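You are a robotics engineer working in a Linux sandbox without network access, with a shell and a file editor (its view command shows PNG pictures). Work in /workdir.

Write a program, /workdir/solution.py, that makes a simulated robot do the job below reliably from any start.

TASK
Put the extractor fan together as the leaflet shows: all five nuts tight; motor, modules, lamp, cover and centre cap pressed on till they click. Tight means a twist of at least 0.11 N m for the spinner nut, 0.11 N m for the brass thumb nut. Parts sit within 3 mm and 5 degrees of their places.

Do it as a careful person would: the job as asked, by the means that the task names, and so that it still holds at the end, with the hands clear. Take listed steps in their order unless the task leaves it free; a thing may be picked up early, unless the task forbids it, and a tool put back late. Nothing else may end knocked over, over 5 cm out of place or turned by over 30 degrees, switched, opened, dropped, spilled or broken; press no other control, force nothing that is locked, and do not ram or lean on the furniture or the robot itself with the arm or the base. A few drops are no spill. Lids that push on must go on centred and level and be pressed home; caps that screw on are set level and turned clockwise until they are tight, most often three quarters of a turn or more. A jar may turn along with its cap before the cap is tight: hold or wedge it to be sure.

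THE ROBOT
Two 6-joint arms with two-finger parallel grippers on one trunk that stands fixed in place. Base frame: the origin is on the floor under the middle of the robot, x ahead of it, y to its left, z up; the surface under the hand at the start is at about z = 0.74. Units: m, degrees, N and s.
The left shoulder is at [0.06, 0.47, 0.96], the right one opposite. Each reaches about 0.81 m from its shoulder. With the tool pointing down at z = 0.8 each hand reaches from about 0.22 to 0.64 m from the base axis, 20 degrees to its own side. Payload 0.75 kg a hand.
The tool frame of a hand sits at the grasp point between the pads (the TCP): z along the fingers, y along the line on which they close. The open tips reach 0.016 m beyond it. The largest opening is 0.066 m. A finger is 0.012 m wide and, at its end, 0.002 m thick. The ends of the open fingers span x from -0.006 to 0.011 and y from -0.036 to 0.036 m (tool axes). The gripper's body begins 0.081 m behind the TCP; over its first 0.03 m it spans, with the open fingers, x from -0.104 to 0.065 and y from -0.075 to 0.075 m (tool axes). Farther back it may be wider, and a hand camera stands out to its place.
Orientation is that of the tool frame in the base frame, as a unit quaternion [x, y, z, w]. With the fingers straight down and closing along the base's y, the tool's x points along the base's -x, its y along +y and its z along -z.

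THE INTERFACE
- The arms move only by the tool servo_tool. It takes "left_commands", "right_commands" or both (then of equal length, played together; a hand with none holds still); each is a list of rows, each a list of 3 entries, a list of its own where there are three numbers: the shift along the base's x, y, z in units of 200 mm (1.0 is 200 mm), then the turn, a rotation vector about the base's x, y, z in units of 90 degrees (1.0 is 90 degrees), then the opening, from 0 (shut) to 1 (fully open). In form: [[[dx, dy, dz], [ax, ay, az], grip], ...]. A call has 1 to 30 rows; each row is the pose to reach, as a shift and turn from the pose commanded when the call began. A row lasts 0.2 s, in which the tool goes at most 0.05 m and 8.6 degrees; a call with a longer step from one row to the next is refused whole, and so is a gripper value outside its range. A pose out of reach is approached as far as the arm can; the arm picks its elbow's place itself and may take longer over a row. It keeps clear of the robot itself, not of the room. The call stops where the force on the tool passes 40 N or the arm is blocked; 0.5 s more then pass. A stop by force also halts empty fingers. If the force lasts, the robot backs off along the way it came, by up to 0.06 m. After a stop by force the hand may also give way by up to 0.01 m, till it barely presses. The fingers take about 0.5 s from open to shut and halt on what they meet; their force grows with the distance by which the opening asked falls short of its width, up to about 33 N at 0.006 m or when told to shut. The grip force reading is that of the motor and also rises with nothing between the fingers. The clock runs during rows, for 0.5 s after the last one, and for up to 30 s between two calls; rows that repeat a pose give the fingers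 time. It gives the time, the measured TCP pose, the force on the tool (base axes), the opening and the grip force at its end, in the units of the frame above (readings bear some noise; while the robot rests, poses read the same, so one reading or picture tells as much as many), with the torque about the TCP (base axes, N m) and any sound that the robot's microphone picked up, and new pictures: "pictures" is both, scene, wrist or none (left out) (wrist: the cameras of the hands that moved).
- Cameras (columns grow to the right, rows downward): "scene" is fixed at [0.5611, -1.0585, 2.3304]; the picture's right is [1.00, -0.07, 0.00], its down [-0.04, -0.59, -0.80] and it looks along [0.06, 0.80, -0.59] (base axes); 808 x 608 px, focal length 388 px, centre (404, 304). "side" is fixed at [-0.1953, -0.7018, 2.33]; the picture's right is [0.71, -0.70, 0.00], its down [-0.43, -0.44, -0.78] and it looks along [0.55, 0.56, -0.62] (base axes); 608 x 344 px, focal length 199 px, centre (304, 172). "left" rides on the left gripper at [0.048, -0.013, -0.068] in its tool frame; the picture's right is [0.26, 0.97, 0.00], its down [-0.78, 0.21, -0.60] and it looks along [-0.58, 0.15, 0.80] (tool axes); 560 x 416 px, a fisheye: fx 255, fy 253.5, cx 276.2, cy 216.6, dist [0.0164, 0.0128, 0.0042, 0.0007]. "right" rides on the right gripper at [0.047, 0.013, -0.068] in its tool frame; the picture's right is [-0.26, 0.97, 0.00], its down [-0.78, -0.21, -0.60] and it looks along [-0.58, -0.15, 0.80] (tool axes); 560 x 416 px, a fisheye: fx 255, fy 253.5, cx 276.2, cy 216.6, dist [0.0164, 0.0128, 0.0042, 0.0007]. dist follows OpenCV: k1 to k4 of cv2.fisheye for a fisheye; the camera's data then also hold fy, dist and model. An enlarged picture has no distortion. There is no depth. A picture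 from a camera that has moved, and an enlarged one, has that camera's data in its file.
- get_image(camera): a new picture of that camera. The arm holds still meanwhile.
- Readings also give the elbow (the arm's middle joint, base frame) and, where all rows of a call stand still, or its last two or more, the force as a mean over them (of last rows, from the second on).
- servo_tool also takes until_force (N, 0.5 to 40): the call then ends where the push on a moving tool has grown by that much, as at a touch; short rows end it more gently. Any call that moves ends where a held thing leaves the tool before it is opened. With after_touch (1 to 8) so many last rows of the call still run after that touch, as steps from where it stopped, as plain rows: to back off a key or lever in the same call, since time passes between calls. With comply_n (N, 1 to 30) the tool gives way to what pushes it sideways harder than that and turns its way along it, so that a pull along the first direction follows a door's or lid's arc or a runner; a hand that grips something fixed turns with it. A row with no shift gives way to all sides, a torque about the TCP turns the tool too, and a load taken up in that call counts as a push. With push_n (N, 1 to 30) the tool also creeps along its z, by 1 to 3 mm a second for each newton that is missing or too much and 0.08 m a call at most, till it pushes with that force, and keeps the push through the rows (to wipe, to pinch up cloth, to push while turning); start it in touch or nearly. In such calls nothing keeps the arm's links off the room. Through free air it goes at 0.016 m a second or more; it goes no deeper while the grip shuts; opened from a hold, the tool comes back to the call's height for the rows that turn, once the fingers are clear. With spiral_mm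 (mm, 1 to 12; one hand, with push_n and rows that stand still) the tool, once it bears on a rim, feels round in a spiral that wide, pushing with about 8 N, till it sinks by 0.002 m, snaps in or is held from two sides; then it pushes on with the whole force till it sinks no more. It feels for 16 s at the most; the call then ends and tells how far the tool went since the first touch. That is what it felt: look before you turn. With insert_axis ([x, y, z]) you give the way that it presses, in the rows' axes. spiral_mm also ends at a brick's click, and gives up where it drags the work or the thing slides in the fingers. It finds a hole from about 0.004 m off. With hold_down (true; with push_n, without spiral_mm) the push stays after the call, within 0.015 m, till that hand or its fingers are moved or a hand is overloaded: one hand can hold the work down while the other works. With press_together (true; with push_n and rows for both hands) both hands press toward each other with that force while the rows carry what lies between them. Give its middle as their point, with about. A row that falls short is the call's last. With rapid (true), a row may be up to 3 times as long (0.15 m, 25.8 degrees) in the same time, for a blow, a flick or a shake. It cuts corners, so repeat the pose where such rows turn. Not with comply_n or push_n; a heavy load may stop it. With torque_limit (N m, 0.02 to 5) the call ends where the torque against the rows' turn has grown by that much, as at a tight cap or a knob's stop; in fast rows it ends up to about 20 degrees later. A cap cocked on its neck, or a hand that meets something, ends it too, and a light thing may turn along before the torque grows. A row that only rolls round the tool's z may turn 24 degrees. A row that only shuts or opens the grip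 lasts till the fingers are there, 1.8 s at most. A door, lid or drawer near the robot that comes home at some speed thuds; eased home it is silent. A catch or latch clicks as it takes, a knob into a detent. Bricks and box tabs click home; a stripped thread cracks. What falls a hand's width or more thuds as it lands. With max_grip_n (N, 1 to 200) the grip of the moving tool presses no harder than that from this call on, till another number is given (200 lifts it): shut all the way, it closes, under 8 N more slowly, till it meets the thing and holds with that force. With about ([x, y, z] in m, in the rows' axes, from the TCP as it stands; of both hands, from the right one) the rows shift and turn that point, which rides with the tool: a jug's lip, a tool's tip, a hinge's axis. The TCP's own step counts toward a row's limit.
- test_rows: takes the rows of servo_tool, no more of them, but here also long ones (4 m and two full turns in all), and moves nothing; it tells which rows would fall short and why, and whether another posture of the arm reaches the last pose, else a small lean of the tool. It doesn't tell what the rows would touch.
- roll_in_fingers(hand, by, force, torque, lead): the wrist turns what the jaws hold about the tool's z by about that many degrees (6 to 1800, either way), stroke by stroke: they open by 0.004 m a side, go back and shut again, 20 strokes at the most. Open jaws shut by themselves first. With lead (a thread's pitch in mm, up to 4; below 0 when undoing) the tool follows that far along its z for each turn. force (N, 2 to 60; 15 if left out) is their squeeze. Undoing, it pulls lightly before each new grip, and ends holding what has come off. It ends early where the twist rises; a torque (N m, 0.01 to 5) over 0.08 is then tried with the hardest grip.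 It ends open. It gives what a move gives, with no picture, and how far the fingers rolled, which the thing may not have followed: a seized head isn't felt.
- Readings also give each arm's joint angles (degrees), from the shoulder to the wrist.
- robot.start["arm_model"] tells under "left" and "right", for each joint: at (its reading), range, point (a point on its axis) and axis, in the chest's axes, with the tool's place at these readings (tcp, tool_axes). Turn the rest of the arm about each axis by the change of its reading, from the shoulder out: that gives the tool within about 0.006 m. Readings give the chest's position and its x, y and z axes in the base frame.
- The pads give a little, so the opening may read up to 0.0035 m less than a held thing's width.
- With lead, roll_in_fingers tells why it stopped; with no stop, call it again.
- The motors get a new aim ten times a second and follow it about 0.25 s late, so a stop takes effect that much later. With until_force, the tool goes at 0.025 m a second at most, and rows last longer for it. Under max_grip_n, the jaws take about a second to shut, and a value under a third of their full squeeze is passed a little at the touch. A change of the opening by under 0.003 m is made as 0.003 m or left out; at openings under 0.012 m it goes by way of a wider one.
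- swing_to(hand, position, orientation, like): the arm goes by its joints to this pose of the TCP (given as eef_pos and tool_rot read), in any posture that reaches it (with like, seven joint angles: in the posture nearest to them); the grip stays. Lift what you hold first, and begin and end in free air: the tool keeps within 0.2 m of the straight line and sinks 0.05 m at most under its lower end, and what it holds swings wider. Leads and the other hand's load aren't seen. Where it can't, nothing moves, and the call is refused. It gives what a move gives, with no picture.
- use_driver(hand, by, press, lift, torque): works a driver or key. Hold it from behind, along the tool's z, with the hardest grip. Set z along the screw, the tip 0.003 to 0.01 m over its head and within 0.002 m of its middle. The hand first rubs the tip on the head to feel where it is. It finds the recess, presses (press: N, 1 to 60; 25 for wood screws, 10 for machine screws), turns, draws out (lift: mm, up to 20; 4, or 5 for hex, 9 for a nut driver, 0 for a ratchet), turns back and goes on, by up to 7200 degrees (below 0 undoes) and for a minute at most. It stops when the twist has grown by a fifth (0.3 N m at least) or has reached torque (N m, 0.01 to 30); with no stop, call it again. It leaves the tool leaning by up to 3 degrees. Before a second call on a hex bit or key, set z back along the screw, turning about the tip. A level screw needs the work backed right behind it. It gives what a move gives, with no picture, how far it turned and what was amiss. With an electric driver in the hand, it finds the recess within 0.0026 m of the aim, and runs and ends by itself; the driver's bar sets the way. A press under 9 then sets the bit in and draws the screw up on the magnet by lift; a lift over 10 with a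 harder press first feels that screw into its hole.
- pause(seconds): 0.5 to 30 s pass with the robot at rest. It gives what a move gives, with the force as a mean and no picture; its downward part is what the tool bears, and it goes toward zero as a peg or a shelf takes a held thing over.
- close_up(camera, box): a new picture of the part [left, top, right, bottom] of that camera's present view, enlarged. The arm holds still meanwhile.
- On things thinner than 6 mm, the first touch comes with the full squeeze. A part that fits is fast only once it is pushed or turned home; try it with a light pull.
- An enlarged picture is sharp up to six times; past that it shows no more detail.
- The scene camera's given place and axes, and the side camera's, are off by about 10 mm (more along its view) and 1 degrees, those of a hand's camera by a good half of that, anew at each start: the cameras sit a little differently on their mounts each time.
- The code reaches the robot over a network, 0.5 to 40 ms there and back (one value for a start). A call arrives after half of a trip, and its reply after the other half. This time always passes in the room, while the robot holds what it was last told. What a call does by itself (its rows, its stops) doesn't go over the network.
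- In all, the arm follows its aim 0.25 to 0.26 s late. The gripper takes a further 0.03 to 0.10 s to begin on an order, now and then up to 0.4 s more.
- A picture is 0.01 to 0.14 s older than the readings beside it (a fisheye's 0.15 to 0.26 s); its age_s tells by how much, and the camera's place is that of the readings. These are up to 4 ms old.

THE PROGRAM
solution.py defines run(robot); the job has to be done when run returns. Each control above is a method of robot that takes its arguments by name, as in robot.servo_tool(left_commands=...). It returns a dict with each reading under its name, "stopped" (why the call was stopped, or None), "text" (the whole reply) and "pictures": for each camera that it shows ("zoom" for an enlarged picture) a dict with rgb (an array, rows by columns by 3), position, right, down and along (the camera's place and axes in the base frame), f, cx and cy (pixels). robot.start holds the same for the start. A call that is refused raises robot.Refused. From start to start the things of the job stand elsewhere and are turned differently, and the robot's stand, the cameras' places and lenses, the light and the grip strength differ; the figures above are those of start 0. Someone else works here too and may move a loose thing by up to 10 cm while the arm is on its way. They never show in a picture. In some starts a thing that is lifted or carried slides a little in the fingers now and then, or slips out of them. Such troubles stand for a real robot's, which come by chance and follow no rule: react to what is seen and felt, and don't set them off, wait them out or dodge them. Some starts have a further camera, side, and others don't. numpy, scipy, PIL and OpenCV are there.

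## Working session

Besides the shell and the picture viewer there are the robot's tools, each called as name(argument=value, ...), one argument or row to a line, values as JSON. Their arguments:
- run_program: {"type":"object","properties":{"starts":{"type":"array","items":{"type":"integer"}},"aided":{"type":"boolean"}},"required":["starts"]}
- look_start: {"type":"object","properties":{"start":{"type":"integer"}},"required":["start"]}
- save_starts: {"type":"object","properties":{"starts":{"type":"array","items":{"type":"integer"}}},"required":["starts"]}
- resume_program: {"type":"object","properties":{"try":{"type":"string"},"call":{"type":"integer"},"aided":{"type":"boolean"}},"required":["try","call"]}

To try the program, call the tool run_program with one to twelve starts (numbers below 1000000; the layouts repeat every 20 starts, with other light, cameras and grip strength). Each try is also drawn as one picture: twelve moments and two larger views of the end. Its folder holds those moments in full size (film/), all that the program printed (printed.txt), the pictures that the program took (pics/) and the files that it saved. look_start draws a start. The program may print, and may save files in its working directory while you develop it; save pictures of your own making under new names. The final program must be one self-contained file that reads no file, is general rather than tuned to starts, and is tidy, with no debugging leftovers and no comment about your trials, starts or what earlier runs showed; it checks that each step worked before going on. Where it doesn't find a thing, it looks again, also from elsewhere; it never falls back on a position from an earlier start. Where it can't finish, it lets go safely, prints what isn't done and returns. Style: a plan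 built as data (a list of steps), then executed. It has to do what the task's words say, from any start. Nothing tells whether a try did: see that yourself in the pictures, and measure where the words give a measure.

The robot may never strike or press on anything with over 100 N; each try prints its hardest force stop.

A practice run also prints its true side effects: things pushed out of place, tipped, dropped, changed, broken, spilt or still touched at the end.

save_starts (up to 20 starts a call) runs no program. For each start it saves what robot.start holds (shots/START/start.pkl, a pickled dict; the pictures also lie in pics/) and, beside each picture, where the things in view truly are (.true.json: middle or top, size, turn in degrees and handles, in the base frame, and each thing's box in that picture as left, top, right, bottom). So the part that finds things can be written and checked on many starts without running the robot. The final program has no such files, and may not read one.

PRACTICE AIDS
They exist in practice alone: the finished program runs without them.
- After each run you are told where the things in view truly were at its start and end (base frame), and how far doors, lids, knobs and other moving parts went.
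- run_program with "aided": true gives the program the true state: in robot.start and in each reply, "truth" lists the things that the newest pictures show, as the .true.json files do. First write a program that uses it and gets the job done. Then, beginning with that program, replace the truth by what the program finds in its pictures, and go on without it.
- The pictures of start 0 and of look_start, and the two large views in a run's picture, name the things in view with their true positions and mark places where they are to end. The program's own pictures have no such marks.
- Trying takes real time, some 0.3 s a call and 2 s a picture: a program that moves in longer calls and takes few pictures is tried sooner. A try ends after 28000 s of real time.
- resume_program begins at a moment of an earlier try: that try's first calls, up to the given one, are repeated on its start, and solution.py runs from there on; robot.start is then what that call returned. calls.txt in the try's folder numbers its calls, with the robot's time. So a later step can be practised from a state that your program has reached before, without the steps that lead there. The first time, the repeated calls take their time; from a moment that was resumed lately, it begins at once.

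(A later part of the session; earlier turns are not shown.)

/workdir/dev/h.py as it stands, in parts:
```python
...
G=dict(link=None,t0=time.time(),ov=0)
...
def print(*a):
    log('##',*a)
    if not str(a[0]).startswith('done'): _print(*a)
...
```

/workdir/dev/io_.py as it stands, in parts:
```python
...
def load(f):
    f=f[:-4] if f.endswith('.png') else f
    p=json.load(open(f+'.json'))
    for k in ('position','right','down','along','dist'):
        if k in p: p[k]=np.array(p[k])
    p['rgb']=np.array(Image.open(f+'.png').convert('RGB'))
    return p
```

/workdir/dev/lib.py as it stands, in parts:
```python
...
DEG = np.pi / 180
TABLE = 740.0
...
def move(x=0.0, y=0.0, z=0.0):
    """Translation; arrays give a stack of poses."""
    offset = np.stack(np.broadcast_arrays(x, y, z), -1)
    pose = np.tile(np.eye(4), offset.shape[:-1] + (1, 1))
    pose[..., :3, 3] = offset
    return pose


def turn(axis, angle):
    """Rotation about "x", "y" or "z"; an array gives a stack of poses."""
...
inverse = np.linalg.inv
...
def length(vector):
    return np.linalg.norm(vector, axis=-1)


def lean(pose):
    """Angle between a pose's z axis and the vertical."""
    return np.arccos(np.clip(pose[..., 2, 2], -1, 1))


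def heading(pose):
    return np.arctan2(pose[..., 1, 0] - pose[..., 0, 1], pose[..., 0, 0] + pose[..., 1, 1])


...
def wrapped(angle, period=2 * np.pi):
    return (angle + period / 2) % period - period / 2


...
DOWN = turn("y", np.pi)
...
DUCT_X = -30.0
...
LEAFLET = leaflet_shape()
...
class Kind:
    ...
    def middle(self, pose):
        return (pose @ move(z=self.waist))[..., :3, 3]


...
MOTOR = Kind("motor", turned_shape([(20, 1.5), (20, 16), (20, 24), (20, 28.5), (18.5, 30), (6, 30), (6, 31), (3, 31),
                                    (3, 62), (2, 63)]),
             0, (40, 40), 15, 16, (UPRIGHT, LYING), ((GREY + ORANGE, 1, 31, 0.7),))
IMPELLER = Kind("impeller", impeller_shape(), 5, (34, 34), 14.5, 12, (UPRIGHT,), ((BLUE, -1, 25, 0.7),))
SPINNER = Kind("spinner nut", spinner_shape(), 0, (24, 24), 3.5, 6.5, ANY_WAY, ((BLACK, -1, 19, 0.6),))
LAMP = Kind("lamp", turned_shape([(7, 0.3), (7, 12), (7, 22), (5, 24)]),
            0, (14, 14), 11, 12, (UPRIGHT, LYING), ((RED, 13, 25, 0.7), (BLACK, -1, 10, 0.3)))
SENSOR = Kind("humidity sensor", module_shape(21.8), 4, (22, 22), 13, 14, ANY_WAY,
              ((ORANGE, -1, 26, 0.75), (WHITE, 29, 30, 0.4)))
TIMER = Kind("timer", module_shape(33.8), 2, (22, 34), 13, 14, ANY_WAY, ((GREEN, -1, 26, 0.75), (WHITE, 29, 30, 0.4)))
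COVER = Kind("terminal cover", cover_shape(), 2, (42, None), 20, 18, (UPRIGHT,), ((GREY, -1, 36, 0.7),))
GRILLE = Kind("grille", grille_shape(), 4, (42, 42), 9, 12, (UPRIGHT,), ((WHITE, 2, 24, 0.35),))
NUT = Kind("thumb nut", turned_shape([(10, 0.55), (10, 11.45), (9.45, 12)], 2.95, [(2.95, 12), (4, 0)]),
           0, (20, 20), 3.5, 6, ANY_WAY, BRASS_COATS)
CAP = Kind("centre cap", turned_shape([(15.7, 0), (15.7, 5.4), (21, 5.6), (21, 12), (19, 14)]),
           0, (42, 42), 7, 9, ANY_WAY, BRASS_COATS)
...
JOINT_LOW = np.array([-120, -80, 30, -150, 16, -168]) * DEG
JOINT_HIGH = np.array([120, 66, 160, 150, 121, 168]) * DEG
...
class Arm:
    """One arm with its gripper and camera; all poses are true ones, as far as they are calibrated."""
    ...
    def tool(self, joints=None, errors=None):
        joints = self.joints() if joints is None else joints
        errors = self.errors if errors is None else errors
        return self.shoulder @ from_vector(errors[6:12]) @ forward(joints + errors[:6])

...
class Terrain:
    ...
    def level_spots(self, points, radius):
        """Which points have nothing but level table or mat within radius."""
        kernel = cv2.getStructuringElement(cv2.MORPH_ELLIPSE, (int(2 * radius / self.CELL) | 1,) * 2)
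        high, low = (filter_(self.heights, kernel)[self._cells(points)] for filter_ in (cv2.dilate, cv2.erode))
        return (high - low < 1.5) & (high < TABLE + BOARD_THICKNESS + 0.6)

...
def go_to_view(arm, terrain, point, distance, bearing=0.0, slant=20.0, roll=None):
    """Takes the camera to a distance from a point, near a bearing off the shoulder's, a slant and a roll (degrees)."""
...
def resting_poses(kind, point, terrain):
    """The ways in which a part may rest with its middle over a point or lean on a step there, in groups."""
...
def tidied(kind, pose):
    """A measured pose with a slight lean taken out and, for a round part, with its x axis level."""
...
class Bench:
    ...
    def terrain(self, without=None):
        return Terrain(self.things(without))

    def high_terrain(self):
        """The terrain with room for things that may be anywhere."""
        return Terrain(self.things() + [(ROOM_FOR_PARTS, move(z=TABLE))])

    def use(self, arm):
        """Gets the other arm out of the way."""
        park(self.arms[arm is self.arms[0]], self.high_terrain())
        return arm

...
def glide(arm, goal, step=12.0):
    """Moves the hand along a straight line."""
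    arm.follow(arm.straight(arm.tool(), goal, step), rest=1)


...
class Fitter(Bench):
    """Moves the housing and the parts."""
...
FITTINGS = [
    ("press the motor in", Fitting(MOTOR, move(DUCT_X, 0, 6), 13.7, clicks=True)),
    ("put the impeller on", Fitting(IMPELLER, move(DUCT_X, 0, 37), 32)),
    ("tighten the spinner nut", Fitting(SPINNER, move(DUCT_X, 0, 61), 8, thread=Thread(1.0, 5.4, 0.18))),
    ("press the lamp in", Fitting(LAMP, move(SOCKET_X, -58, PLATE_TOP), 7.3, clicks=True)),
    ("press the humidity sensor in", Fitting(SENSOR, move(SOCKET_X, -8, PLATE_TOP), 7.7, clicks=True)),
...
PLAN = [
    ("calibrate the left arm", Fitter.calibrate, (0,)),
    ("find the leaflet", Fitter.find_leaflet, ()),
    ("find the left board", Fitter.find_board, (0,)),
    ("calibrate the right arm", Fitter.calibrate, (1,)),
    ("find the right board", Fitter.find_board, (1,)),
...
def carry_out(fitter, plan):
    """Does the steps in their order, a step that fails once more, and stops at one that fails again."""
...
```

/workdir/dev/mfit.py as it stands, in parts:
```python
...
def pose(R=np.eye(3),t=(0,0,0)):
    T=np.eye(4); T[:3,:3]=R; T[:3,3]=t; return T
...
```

```bash
cd /workdir; wc -l src/*; cat > dev/mock.py <<'E'
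"""Kinematic mock: checks the planning only."""
import lib,json,glob,sys,time,pickle,traceback
from lib import *
np.set_printoptions(precision=0,suppress=True,linewidth=200)
NAMES={'fan motor':MOTOR,'impeller':IMPELLER,'spinner nut':SPINNER,'pilot lamp':LAMP,'humidity sensor':SENSOR,'timer module':TIMER,'terminal cover':COVER,'fan grille':GRILLE,'brass thumb nut':NUT,'brass centre cap':CAP}
START=pickle.load(open('/workdir/shots/0/start.pkl','rb'))
LEAF={0:(725,50,-6),1:(755,-17,-15),2:(696,172,-1),4:(733,172,16),6:(738,-7,6),9:(789,-65,-1),10:(743,-97,-3),11:(741,-26,-3),14:(730,-68,2),15:(739,-62,-5),16:(684,99,-2),18:(751,152,6)}
class Robot:
    start=START
    class Refused(Exception): pass
OUT=[]; ROWS=[0]
def _send(s,aims,rest,**k):
    q=np.array(aims)-Arm.SAG
    if (np.minimum(q-JOINT_LOW,JOINT_HIGH-q)<-3*DEG).any(): OUT.append('LIMIT%s'%(q[np.minimum(q-JOINT_LOW,JOINT_HIGH-q).min(1).argmin()]/DEG))
    if len(q)>1 and np.abs(np.diff(q,axis=0)).max()>40*DEG: OUT.append('JUMP')
    s.aim=aims[-1]; s.q=s.aim-s.sag-s.trend*s.PLAY; ROWS[0]+=len(aims)+rest+2.5
Arm._send=_send; _j=Arm.joints; Arm.joints=lambda s:s.q if hasattr(s,'q') else _j(s); Arm.reset_aim=lambda s:None
Arm.width=lambda s:max(s.grip,getattr(s,'w',0)); Arm.push=lambda s:0
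def grab(arm,goal,width): glide(arm,goal); arm.grip=0; arm.w=width-1.5
_lg=lib.let_go
def let_go(arm,w): _lg(arm,w); arm.w=0
lib.grab=grab; lib.let_go=let_go; lib.descend=lambda arm,goal,*a:glide(arm,goal)
class M(Fitter):
    def look(s,*a,**k): return None
    def _measure_housing(s,*a): return True
    def find_housing(s,arm): go_to_view(s.use(arm),s.high_terrain(),s.housing[:3,3]+[0,0,30],240,0,25)
    def measure_loose(s,arm,p): p.pose=tidied(p.kind,p.pose)
    def measure_held(s,arm): return True
    def _insert(s,arm,f,seat): glide(arm,s.housing@seat@inverse(arm.load[1])); OUT.append('%s:%s%s r%.0f'%(f.kind.name[:5],arm.name[0],'' if lean(DOWN@arm.tool())<.05 else '/%.0f'%(lean(DOWN@arm.tool())/DEG),length((arm.tool()-arm.shoulder)[:2,3])))
    def _press(s,arm): return True
    def _screw(s,arm,f,p): p.seat=f.seat; lib.let_go(arm,20)
    def _see_seated(s,f,p,arm): return arm,0
    def _put_down(s,arm,pose): OUT.append('[relay %s %s L%.0f>%.0f %s]'%(arm.load[0].kind.name[:5],arm.name[0],lean(arm.load[0].pose)/DEG,lean(pose)/DEG,pose[:2,3])); Fitter._put_down(s,arm,pose)
    def _drag(s,arm,hold,w,way): OUT.append('[drag %s %s %.0f>%.0f]'%(arm.name[0],(way[-1]@move(DUCT_X))[:2,3],heading(way[0])/DEG,heading(way[-1])/DEG)); Fitter._drag(s,arm,hold,w,way)
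def layout(n,rng):
    T={}
    for f in glob.glob('/workdir/shots/%d/pics/*.true.json'%(n%20)):
        d=json.load(open(f))
        for t in d if isinstance(d,list) else d['things']: T[(t['name'],tuple(t['centre']))]=t
    f=M(Robot(),[x for _,x in FITTINGS]); P=lambda t:move(t['centre'][0]*1000,t['centre'][1]*1000,TABLE)@turn('z',t['yaw']*DEG)
    for t in T.values():
        if 'housing' in t['name']: f.housing=P(t)@turn('z',rng.uniform(0,7)*(n>=20))
        if 'board' in t['name']: f.boards[int(t['centre'][1]<0)]=P(t)
    x,y,h=LEAF.get(n%20,(735,f.housing[1,3],0)); f.leaflet=(LEAFLET,move(x,y,TABLE)@turn('z',h*DEG)); G=f.terrain()
    L=[t for t in T.values() if t['name'] in NAMES]
    if len(L)<13: L.append(dict(name='brass thumb nut',centre=[.3,-.2,.755],yaw=0))
    for t in L:
        k=NAMES[t['name']]; p=next(p for p in f.parts if p.kind is k and p.lost); c=np.array(t['centre'])*1000; tilt=t.get('tilt',0)*DEG
        if n>=20 and not tilt and rng.random()<.15 and G.level_spots(c[None],k.radius+3)[0]: tilt=rng.choice(k.rests)
        A=np.concatenate(resting_poses(k,c,G)); e=np.abs(lean(A)-tilt)+rng.random(len(A))*.01+(np.abs(k.middle(A)[:,2]-c[2])*.003)
        if tilt<1 and k.symmetry: e+=.05*np.abs(wrapped(heading(A)-t['yaw']*DEG,2*np.pi/k.symmetry))
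        p.pose=A[e.argmin()]; p.lost=False
    return f
if __name__=='__main__':
  for n in map(int,sys.argv[1:]):
    OUT.clear(); ROWS[0]=0; t0=time.time(); f=layout(n,np.random.default_rng(n)); lib.print=lambda *a:OUT.append('!!'+a[0]) if not a[0].startswith('done') else 0
    try: carry_out(f,PLAN[6:])
    except Exception: OUT.append(traceback.format_exc())
    print(n,'%.0fs sim %.0f'%(time.time()-t0,ROWS[0]*.2),' '.join(OUT),flush=True)
E
cd dev; python3 mock.py 0 4
```

```text
   116 src/s1_geometry.py
   280 src/s2_models.py
    60 src/s2_parts.py
   198 src/s3_vision.py
   208 src/s4_arm.py
   225 src/s5_motion.py
    84 src/s5b_find.py
   271 src/s6_bench.py
   114 src/s7_hands.py
   457 src/s8_fitter.py
    49 src/s9_plan.py
  2062 total
0 136s sim 1388 [drag r [360.  15.] -2>-90] motor:l r545 impel:l r545 spinn:l r545 lamp:r r449 humid:r r478 timer:r r510 termi:r r496 grill:l r545 thumb:l r465 [relay thumb l L90>90 [493. 223.]] [relay thumb l L90>90 [493. 223.]] [relay thumb l L90>90 [493. 223.]] [relay thumb l L90>90 [493. 223.]] [relay thumb l L90>90 [493. 223.]] [relay thumb l L90>90 [493. 223.]] [relay thumb l L90>90 [493. 223.]] [relay thumb l L90>90 [493. 223.]] !!thumb nut: the thumb nut could not be taken; trying again [relay thumb l L90>90 [493. 223.]] [relay thumb l L90>90 [493. 223.]] [relay thumb l L90>90 [493. 223.]] [relay thumb l L90>90 [493. 223.]] [relay thumb l L90>90 [493. 223.]] [relay thumb l L90>90 [493. 223.]] [relay thumb l L90>90 [493. 223.]] [relay thumb l L90>90 [493. 223.]] !!thumb nut: the thumb nut could not be taken; trying again [relay thumb l L90>90 [493. 223.]] [relay thumb l L90>90 [493. 223.]] [relay thumb l L90>90 [493. 223.]] [relay thumb l L90>90 [493. 223.]] [relay thumb l L90>90 [493. 223.]] [relay thumb l L90>90 [493.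 223.]] [relay thumb l L90>90 [493. 223.]] [relay thumb l L90>90 [493. 223.]] !!thumb nut: the thumb nut could not be taken; trying again [relay thumb l L90>90 [493. 223.]] [relay thumb l L90>90 [493. 223.]] [relay thumb l L90>90 [493. 223.]] [relay thumb l L90>90 [493. 223.]] [relay thumb l L90>90 [493. 223.]] [relay thumb l L90>90 [493. 223.]] [relay thumb l L90>90 [493. 223.]] [relay thumb l L90>90 [493. 223.]] !!thumb nut: the thumb nut could not be taken; trying again [relay thumb l L90>90 [493. 223.]] [relay thumb l L90>90 [493. 223.]] [relay thumb l L90>90 [493. 223.]] [relay thumb l L90>90 [493. 223.]] [relay thumb l L90>90 [493. 223.]] [relay thumb l L90>90 [493. 223.]] [relay thumb l L90>90 [493. 223.]] [relay thumb l L90>90 [493. 223.]] !!thumb nut: the thumb nut could not be taken; trying again [relay thumb l L90>90 [493. 223.]] [relay thumb l L90>90 [493. 223.]] [relay thumb l L90>90 [493. 223.]] [relay thumb l L90>90 [493. 223.]] [relay thumb l L90>90 [493. 223.]] [relay thumb l L90>90 [493. 223.]] [relay thumb l L90>90 [493. 223.]] [relay thumb l L90>90 [493. 223.]] !!thumb nut: the thumb nut could not be taken; trying again [relay thumb l L90>90 [493. 223.]] [relay thumb l L90>90 [493. 223.]] [relay thumb l L90>90 [493. 223.]] [relay thumb l L90>90 [493. 223.]] [relay thumb l L90>90 [493. 223.]] [relay thumb l L90>90 [493. 223.]] [relay thumb l L90>90 [493. 223.]] [relay thumb l L90>90 [493. 223.]] !!thumb nut: the thumb nut could not be taken; trying again [relay thumb l L90>90 [493. 223.]] [relay thumb l L90>90 [493. 223.]] [relay thumb l L90>90 [493. 223.]] [relay thumb l L90>90 [493. 223.]] [relay thumb l L90>90 [493. 223.]] [relay thumb l L90>90 [493. 223.]] [relay thumb l L90>90 [493. 223.]] [relay thumb l L90>90 [493. 223.]] !!thumb nut: the thumb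 nut could not be taken; trying again !!tighten thumb nut 2: the thumb nut could not be fitted [relay thumb l L90>90 [493. 223.]] [relay thumb l L90>90 [493. 223.]] [relay thumb l L90>90 [493. 223.]] [relay thumb l L90>90 [493. 223.]] [relay thumb l L90>90 [493. 223.]] [relay thumb l L90>90 [493. 223.]] [relay thumb l L90>90 [493. 223.]] [relay thumb l L90>90 [493. 223.]] !!thumb nut: the thumb nut could not be taken; trying again [relay thumb l L90>90 [493. 223.]] [relay thumb l L90>90 [493. 223.]] [relay thumb l L90>90 [493. 223.]] [relay thumb l L90>90 [493. 223.]] [relay thumb l L90>90 [493. 223.]] [relay thumb l L90>90 [493. 223.]] [relay thumb l L90>90 [493. 223.]] [relay thumb l L90>90 [493. 223.]] !!thumb nut: the thumb nut could not be taken; trying again [relay thumb l L90>90 [493. 223.]] [relay thumb l L90>90 [493. 223.]] [relay thumb l L90>90 [493. 223.]] [relay thumb l L90>90 [493. 223.]] [relay thumb l L90>90 [493. 223.]] [relay thumb l L90>90 [493. 223.]] [relay thumb l L90>90 [493. 223.]] [relay thumb l L90>90 [493. 223.]] !!thumb nut: the thumb nut could not be taken; trying again [relay thumb l L90>90 [493. 223.]] [relay thumb l L90>90 [493. 223.]] [relay thumb l L90>90 [493. 223.]] [relay thumb l L90>90 [493. 223.]] [relay thumb l L90>90 [493. 223.]] [relay thumb l L90>90 [493. 223.]] [relay thumb l L90>90 [493. 223.]] [relay thumb l L90>90 [493. 223.]] !!thumb nut: the thumb nut could not be taken; trying again [relay thumb l L90>90 [493. 223.]] [relay thumb l L90>90 [493. 223.]] [relay thumb l L90>90 [493. 223.]] [relay thumb l L90>90 [493. 223.]] [relay thumb l L90>90 [493. 223.]] [relay thumb l L90>90 [493. 223.]] [relay thumb l L90>90 [493. 223.]] [relay thumb l L90>90 [493. 223.]] !!thumb nut: the thumb nut could not be taken; trying again [relay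 thumb l L90>90 [493. 223.]] [relay thumb l L90>90 [493. 223.]] [relay thumb l L90>90 [493. 223.]] [relay thumb l L90>90 [493. 223.]] [relay thumb l L90>90 [493. 223.]] [relay thumb l L90>90 [493. 223.]] [relay thumb l L90>90 [493. 223.]] [relay thumb l L90>90 [493. 223.]] !!thumb nut: the thumb nut could not be taken; trying again [relay thumb l L90>90 [493. 223.]] [relay thumb l L90>90 [493. 223.]] [relay thumb l L90>90 [493. 223.]] [relay thumb l L90>90 [493. 223.]] [relay thumb l L90>90 [493. 223.]] [relay thumb l L90>90 [493. 223.]] [relay thumb l L90>90 [493. 223.]] [relay thumb l L90>90 [493. 223.]] !!thumb nut: the thumb nut could not be taken; trying again [relay thumb l L90>90 [493. 223.]] [relay thumb l L90>90 [493. 223.]] [relay thumb l L90>90 [493. 223.]] [relay thumb l L90>90 [493. 223.]] [relay thumb l L90>90 [493. 223.]] [relay thumb l L90>90 [493. 223.]] [relay thumb l L90>90 [493. 223.]] [relay thumb l L90>90 [493. 223.]] !!thumb nut: the thumb nut could not be taken; trying again !!tighten thumb nut 2: the thumb nut could not be fitted !!not done: tighten thumb nut 2; tighten thumb nut 3; tighten thumb nut 4; press the centre cap on
4 10s sim 321 [drag l [330. 135.] -15>-90] motor:l r430 impel:l r430 [relay spinn l L34>0 [350. 260.]] spinn:l r430 lamp:r/20 r540 humid:r/10 r559 timer:r/10 r588 termi:r/10 r575 grill:l r430 thumb:l r349 [relay thumb l L0>0 [448. 160.]] thumb:l r429 thumb:l r447 [relay thumb r L0>0 [448.  40.]] thumb:l r512 [relay centr r L0>0 [479.  60.]] centr:l/10 r427
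```

```bash
cd /workdir; ls; wc -l src/*.py dev/*.py; cat dev/b.sh; cat src/s1_geometry.py src/s2_models.py
```

```text
__pycache__
dev
pics
runs
shots
solution.py
src
start0
t_list.py
   116 src/s1_geometry.py
   280 src/s2_models.py
    60 src/s2_parts.py
   198 src/s3_vision.py
   208 src/s4_arm.py
   225 src/s5_motion.py
    84 src/s5b_find.py
   271 src/s6_bench.py
   114 src/s7_hands.py
   457 src/s8_fitter.py
    49 src/s9_plan.py
    18 dev/a7.py
    33 dev/a8.py
     9 dev/a9.py
    12 dev/cal0.py
    11 dev/e1.py
    17 dev/e10.py
    16 dev/e11.py
    11 dev/e12.py
    11 dev/e13.py
    10 dev/e14.py
     4 dev/e15.py
     8 dev/e16.py
     5 dev/e17.py
     7 dev/e18.py
    13 dev/e19.py
    25 dev/e2.py
     7 dev/e20.py
     4 dev/e21.py
     4 dev/e22.py
    43 dev/e23.py
    23 dev/e3.py
    16 dev/e4.py
    27 dev/e5.py
    31 dev/e6.py
     8 dev/e7.py
    37 dev/e8.py
     9 dev/e9.py
    97 dev/h.py
     9 dev/io_.py
    37 dev/kin.py
  2062 dev/lib.py
    18 dev/m_f.py
    40 dev/m_g.py
    28 dev/m_h.py
    52 dev/m_p.py
    22 dev/m_q.py
    75 dev/m_r.py
    26 dev/m_s.py
   146 dev/mfit.py
    59 dev/mock.py
    12 dev/mont.py
    22 dev/q.py
    17 dev/sv.py
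    26 dev/t1.py
    11 dev/t2.py
    35 dev/t3.py
    34 dev/t4.py
   189 dev/x.py
    61 dev/xlib.py
  5559 total
#!/bin/bash
# build: library into dev/lib.py, and solution.py = library + given dev scripts
cd /workdir; cat $(ls src/s*.py | LC_ALL=C sort) > dev/lib.py; cat dev/lib.py "$@" > solution.py; python3 -m py_compile solution.py
"""Puts the extractor fan together.

The hand cameras are calibrated on the fingers and on the housing. Every thing is found by
matching an edge model of it, is measured again in the fingers and against its place before it
goes in, and is checked there afterwards. Lengths are in mm, angles in radians, and a pose is a
4 x 4 matrix in the base frame unless said otherwise.
"""
from copy import copy
from dataclasses import dataclass
from functools import lru_cache
from itertools import permutations

import cv2
import numpy as np
from scipy.optimize import lsq_linear
from scipy.spatial.transform import Rotation

DEG = np.pi / 180
TABLE = 740.0
BOARD_THICKNESS = 9.0


class Trouble(Exception):
    """An action did not work out; it may be tried again."""


# ---------------------------------------------------------------------------------- geometry

def move(x=0.0, y=0.0, z=0.0):
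    """Translation; arrays give a stack of poses."""
    offset = np.stack(np.broadcast_arrays(x, y, z), -1)
    pose = np.tile(np.eye(4), offset.shape[:-1] + (1, 1))
    pose[..., :3, 3] = offset
    return pose


def turn(axis, angle):
    """Rotation about "x", "y" or "z"; an array gives a stack of poses."""
    i, j = {"x": (1, 2), "y": (2, 0), "z": (0, 1)}[axis]
    pose = np.tile(np.eye(4), np.shape(angle) + (1, 1))
    pose[..., i, i] = pose[..., j, j] = np.cos(angle)
    pose[..., j, i] = np.sin(angle)
    pose[..., i, j] = -np.sin(angle)
    return pose


def from_vector(vector):
    """Pose from a shift and a rotation vector."""
    vector = np.asarray(vector, float)
    pose = move(*np.moveaxis(vector[..., :3], -1, 0))
    pose[..., :3, :3] = Rotation.from_rotvec(vector[..., 3:]).as_matrix()
    return pose


def to_vector(pose):
    return np.concatenate([pose[..., :3, 3], Rotation.from_matrix(pose[..., :3, :3]).as_rotvec()], -1)


inverse = np.linalg.inv


def apply(pose, points):
    return points @ np.swapaxes(pose[..., :3, :3], -1, -2) + pose[..., None, :3, 3]


def unit(vector):
    vector = np.asarray(vector, float)
    return vector / np.maximum(np.linalg.norm(vector, axis=-1, keepdims=True), 1e-12)


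def length(vector):
    return np.linalg.norm(vector, axis=-1)


def lean(pose):
    """Angle between a pose's z axis and the vertical."""
    return np.arccos(np.clip(pose[..., 2, 2], -1, 1))


def heading(pose):
    return np.arctan2(pose[..., 1, 0] - pose[..., 0, 1], pose[..., 0, 0] + pose[..., 1, 1])


def levelled(pose):
    return move(*pose[:3, 3]) @ turn("z", heading(pose))


def on_table(pose):
    return move(pose[0, 3], pose[1, 3], TABLE) @ turn("z", heading(pose))


def wrapped(angle, period=2 * np.pi):
    return (angle + period / 2) % period - period / 2


def around(count, period=2 * np.pi):
    return np.arange(count) * period / count


def spread(low, high, step):
    """Evenly spaced values from low to high, both included, no farther apart than step."""
    return np.linspace(low, high, int(np.ceil(abs(high - low) / step)) + 1)


def lattice(*axes):
    return np.stack(np.meshgrid(*axes, indexing="ij"), -1).reshape(-1, len(axes))


def products(first, second):
    """Every pose of one stack times every pose of another."""
    return (first.reshape(-1, 1, 4, 4) @ second.reshape(1, -1, 4, 4)).reshape(-1, 4, 4)


DOWN = turn("y", np.pi)


# ------------------------------------------------------------------------------------ shapes

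class Shape:
    """The edges that a thing shows, the solids that hide edges, and points all over its skin."""

    FACES = ((0, 1, 3), (4, 5, 7), (0, 1, 5), (2, 3, 7), (0, 2, 6), (1, 3, 7))
    EDGES = [(i, i | bit) for bit in (1, 2, 4) for i in range(8) if not i & bit]

    def __init__(self, spacing):
        self.spacing = spacing
        self.edges = np.zeros((0, 6))       # point, direction
        self.flanks = np.zeros((0, 5))      # axis x and y, radius, height, slope
        self.planes = np.zeros((0, 6, 4))   # the six faces of each block
        self.tubes = np.zeros((0, 6))       # axis x and y, inner and outer radius, bottom, top
        self.skin = np.zeros((0, 3))

    def _stations(self, span, least):
        count = max(least, int(span / self.spacing))
        return (np.arange(count) + 0.5) / count

    def line(self, start, end):
        start, end = np.array(start, float), np.array(end, float)
        points = start + self._stations(length(end - start), 2)[:, None] * (end - start)
        self.edges = np.r_[self.edges, np.c_[points, np.tile(unit(end - start), (len(points), 1))]]

    def polygon(self, corners):
        for start, end in zip(corners, np.roll(corners, 1, 0)):
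            self.line(start, end)

    def rectangle(self, x, y, width, depth, z):
        self.polygon(np.array([[-1, -1, 0], [1, -1, 0], [1, 1, 0], [-1, 1, 0]]) * [width / 2, depth / 2, 0] + [x, y, z])

    def circle(self, radius, z, x=0.0, y=0.0):
        angle = 2 * np.pi * self._stations(2 * np.pi * radius, 12)
        cos, sin, zero = np.cos(angle), np.sin(angle), 0 * angle
        self.edges = np.r_[self.edges, np.c_[x + radius * cos, y + radius * sin, z + zero, -sin, cos, zero]]

    def flank(self, low, high, x=0.0, y=0.0):
        """The side of a cylinder or cone between two (radius, height) pairs."""
        span = np.subtract(high, low, dtype=float)
        profile = low + self._stations(1.5 * length(span), 2)[:, None] * span
        one = np.ones(len(profile))
        self.flanks = np.r_[self.flanks, np.c_[x * one, y * one, profile, span[0] / span[1] * one]]

    def tube(self, inner, outer, bottom, top, x=0.0, y=0.0):
        """A solid ring, or a solid cylinder if inner is 0."""
        self.tubes = np.r_[self.tubes, [[x, y, inner, outer, bottom, top]]]
        profile = np.r_[lattice(spread(inner, outer, 1.8), [bottom, top]), lattice([outer], spread(bottom, top, 1.8))]
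        angle = around(int(3.5 * outer) + 4)
        radius, z = profile[:, :1], profile[:, 1:] + 0 * angle
        points = np.stack([x + radius * np.cos(angle), y + radius * np.sin(angle), z], -1)
        self.skin = np.r_[self.skin, points.reshape(-1, 3)]

    def block(self, corners, edged=False):
        """A convex solid with eight corners in the order that lattice gives them."""
        corners = np.asarray(corners, float)
        a, b, c = (corners[list(index)] for index in zip(*self.FACES))
        normal = unit(np.cross(b - a, c - a))
        normal *= np.sign(((a - corners.mean(0)) * normal).sum(1))[:, None]
        self.planes = np.r_[self.planes, [np.c_[normal, -(normal * a).sum(1)]]]
        cube = corners.reshape(2, 2, 2, 3)
        steps = [spread(0, 1, self.spacing / max(length(np.diff(cube, axis=k)).max(), 1e-3)) for k in range(3)]
        shares = np.concatenate([lattice(*[[0, 1] if k == face else steps[k] for k in range(3)]) for face in range(3)])
        weights = np.prod(np.abs(1 - lattice([0, 1], [0, 1], [0, 1]) - shares[:, None]), axis=2)
        self.skin = np.r_[self.skin, weights @ corners]
        for i, j in self.EDGES if edged else ():
            self.line(corners[i], corners[j])

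    def box(self, x, y, z, edged=False):
        self.block(lattice(x, y, z), edged)

    def lathe(self, profile, bore=0.0, x=0.0, y=0.0):
        """A turned body whose outer corners are the (radius, height) pairs, from the bottom up."""
        for radius, z in profile:
            self.circle(radius, z, x, y)
        for low, high in zip(profile, profile[1:]):
            if high[1] > low[1]:
                self.tube(bore, min(low[0], high[0]), low[1] - 0.3, high[1] + 0.3, x, y)
            if high[1] - low[1] > 2.1:
                self.flank(low, high, x, y)

    def add(self, other, pose, edged):
        """Takes in another shape that stands upright at a pose; unless edged, it only hides things."""
        def shifted(rows, heights):
            rows = rows.copy()
            rows[:, :2] = rows[:, :2] @ pose[:2, :2].T + pose[:2, 3]
            rows[:, heights] += pose[2, 3]
            return rows

        self.planes = np.r_[self.planes, other.planes @ inverse(pose)]
        self.tubes = np.r_[self.tubes, shifted(other.tubes, [4, 5])]
        self.skin = np.r_[self.skin, apply(pose, other.skin)]
        if edged:
            self.edges = np.r_[self.edges, np.c_[apply(pose, other.edges[:, :3]), other.edges[:, 3:] @ pose[:3, :3].T]]
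            self.flanks = np.r_[self.flanks, shifted(other.flanks, [3])]

    def outline(self, eye):
        """Points and directions of all edges, with the flanks as they show from eye."""
        x, y, radius, z, slope = self.flanks.T
        cosine = (radius + slope * (eye[2] - z)) / np.maximum(np.hypot(eye[0] - x, eye[1] - y), 1e-6)
        found = [self.edges]
        for side in (-1, 1):
            angle = np.arctan2(eye[1] - y, eye[0] - x) + side * np.arccos(np.clip(cosine, -1, 1))
            cos, sin = np.cos(angle), np.sin(angle)
            rows = np.c_[x + radius * cos, y + radius * sin, z, unit(np.c_[slope * cos, slope * sin, 1 + 0 * z])]
            found.append(rows[np.abs(cosine) < 1])
        return np.concatenate(found)

    def hides(self, points, eye, slack=0.35):
        """Which points cannot be seen from eye; the solids count as thinner by slack."""
        ray = eye - points + 1e-7
        hidden = np.zeros(len(points), bool)
        if len(self.planes):
            normals, offsets = self.planes[..., :3].reshape(-1, 3).T, self.planes[..., 3].ravel()
            rate = (ray @ normals).reshape(len(points), len(self.planes), 6)
            crossing = -(points @ normals + offsets + slack).reshape(rate.shape) / rate
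            enter = np.where(rate < 0, crossing, 0).max(2)
            hidden |= (np.maximum(enter, 0) < np.minimum(np.where(rate > 0, crossing, 1).min(2), 1)).any(1)
        if len(self.tubes):
            x, y, inner, outer, bottom, top = self.tubes.T
            dx, dy, dz = ray.T[..., None]
            px, py, pz = points[:, :1] - x, points[:, 1:2] - y, points[:, 2:]
            square = dx * dx + dy * dy
            nearest = -(px * dx + py * dy) / square
            miss = nearest ** 2 - (px * px + py * py) / square
            outside = np.sqrt(np.maximum(miss + (outer - slack) ** 2 / square, 0))
            inside = np.sqrt(np.maximum(miss + (inner + slack) ** 2 * (inner > 0) / square, 0))
            low, high = (bottom + slack - pz) / dz, (top - slack - pz) / dz
            enter = np.maximum(np.maximum(np.minimum(low, high), nearest - outside), 0)
            leave = np.minimum(np.minimum(np.maximum(low, high), nearest + outside), 1)
            hidden |= ((enter < leave) & ((enter < nearest - inside) | (leave > nearest + inside))).any(1)
        return hidden


DUCT_X = -30.0
SOCKET_X = 76.0
PLATE_TOP = 10.0
DUCT_TOP = 64.0
STUDS = [(DUCT_X + x, y) for x in (-58.0, 58.0) for y in (-58.0, 58.0)]


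def housing_shape():
    shape = Shape(2.5)
    shape.box((-108, 108), (-80, 80), (0, PLATE_TOP), edged=True)
    shape.lathe([(53.4, PLATE_TOP), (53.4, DUCT_TOP)], 49.9, DUCT_X)
    shape.circle(49.9, DUCT_TOP, DUCT_X)
    for x, y, inner, outer, top in ((DUCT_X, 0, 20.3, 23.8, 19.7), (SOCKET_X, -58, 7.3, 10.6, 17.3)):
        shape.tube(inner, outer, PLATE_TOP, top, x, y)
        shape.flank((outer, PLATE_TOP), (outer, top), x, y)
        for radius, z in ((inner, top), (outer, top), (inner, PLATE_TOP)):
            shape.circle(radius, z, x, y)
    shape.circle(10.6, PLATE_TOP, SOCKET_X, -58)
    for x, y in STUDS:
        shape.lathe([(6.95, PLATE_TOP), (6.95, DUCT_TOP), (2.5, DUCT_TOP), (2.5, 77.5)], 0, x, y)
    top = 17.7
    for z in (PLATE_TOP, top):
        for y, width, depth in ((20, 34.6, 91.8), (42, 23.4, 35.3), (-8, 23.4, 23.4)):
            shape.rectangle(SOCKET_X, y, width, depth, z)
    for y in ((-25.9, -19.7), (3.7, 24.35), (59.65, 65.9)):
        shape.box((SOCKET_X - 17.3, SOCKET_X + 17.3), y, (PLATE_TOP - 1, top))
    for x in ((-17.3, -11.7), (11.7, 17.3)):
        shape.box(np.add(x, SOCKET_X), (-25.9, 65.9), (PLATE_TOP - 1, top))
    return shape


def turned_shape(profile, bore=0.0, rims=()):
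    shape = Shape(1.2)
    shape.lathe(profile, bore)
    for radius, z in rims:
        shape.circle(radius, z)
    return shape


def spinner_shape():
    shape = turned_shape([(12, 0.3), (12, 10.8)])
    dome = [(12, 10.8), (11.3, 12.9), (10, 14.8), (8.3, 16.2), (6.3, 17.2), (3, 17.9)]
    for low, high in zip(dome, dome[1:]):
        shape.tube(0, high[0], low[1] - 0.3, high[1])
        shape.flank(low, high)
    return shape


def module_shape(depth):
    shape = Shape(1.5)
    shape.box((-10.9, 10.9), (-depth / 2, depth / 2), (0.1, 27.8), edged=True)
    shape.tube(0, 5, 27, 29.6)
    shape.circle(5, 29.6)
    return shape


def cover_shape():
    shape = Shape(2.0)
    shape.box((-21, 21), (-49.5, 49.5), (0, 35.7), edged=True)
    return shape


def impeller_shape():
    shape = turned_shape([(17, 0), (17, 24)], 3.35, [(3.35, 24), (3.35, 0)])
    for angle in around(5):
        blade = turn("z", angle) @ move(z=9.2) @ turn("x", 23.5 * DEG)
        for side in (-1, 1):
            shape.line(*apply(blade, np.array([[17, 7.4 * side, 0], [38, 13.3 * side, 0]])))
        shape.line(*apply(blade, np.array([[44.1, -8, 0], [44.1, 8, 0]])))
        corners = np.r_[lattice([15], [-6.5, 6.5], [-2, 0]), lattice([44], [-13, 13], [-2, 0])]
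        shape.block(apply(blade, corners))
    return shape


def grille_shape():
    shape = Shape(2.0)
    shape.lathe([(21.05, 3.5), (21.05, 22.8)], 15.9)
    shape.tube(15.9, 56.6, 0, 3)
    for radius, z in ((15.9, 22.3), (32, 3.5), (42.65, 3.5), (53, 3.5), (56.65, 3.5)):
        shape.circle(radius, z)
    for angle in around(4) + np.pi / 4:
        x, y, _ = apply(turn("z", angle), np.array([[82.0, 0, 0]]))[0]
        shape.tube(3.1, 9, 0, 4, x, y)
        for radius, z in ((9, 4), (3.1, 4), (9, 0)):
            shape.circle(radius, z, x, y)
        shape.block(apply(turn("z", angle), lattice([55, 75], [-5, 5], [0, 4])))
        for side in (-5, 5):
            shape.line(*apply(turn("z", angle), np.array([[58, side, 4], [73, side, 4]])))
    return shape


def board_shape():
    shape = Shape(4.0)
    shape.box((-135, 135), (-150, 150), (0, BOARD_THICKNESS), edged=True)
    shape.rectangle(0, 0, 264, 294, BOARD_THICKNESS)
    return shape


def leaflet_shape():
    shape = Shape(5.0)
    shape.block(np.r_[lattice([-96, 96], [-210, 210], [0]), lattice([57, 60], [-210, 210], [265])])
    shape.polygon(np.array([[-96, -210, 0], [-96, 210, 0], [57, 210, 265], [57, -210, 265]]))
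    return shape


def room_shape(foot, top):
    """Room that is left for things that have not been seen yet."""
    shape = Shape(8.0)
    shape.block(np.r_[lattice(*foot), lattice(*top)])
    return shape


FINGERTIP = 16.0


def finger_wedge(opening, side):
    tip = lattice([FINGERTIP], [-1.4, 8.0], [0, 1.65])
    root = lattice([-25], [-15.8, 16.7], [4.1, 18.7])
    return (np.r_[tip, root][:, [1, 2, 0]] + [0, opening / 2, 0]) * [1, side, 1]


@lru_cache(maxsize=None)
def fingers_shape(opening):
    """Both fingers in the tool frame."""
    shape = Shape(2.0)
    for side in (-1, 1):
        wedge = finger_wedge(opening, side)
        shape.block(wedge)
        for i, j in Shape.EDGES:
            if i < 4:
                shape.line(wedge[i], wedge[j])
        rows = [wedge[4:]] + [lattice([-width, width], side * (opening / 2 + np.array([4, 36])), [z])
                              for width, z in ((20, -42), (22, -81))]
        for near, far in zip(rows, rows[1:]):
            shape.block(np.r_[near, far])
    return shape


HOUSING = housing_shape()
BOARD = board_shape()
LEAFLET = leaflet_shape()
ROOM_FOR_PARTS = room_shape(([230, 640], [-650, 650], [0]), ([230, 640], [-650, 650], [80]))
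ROOM_FOR_LEAFLET = room_shape(([560, 820], [-400, 450], [0]), ([690, 820], [-400, 450], [270]))
```

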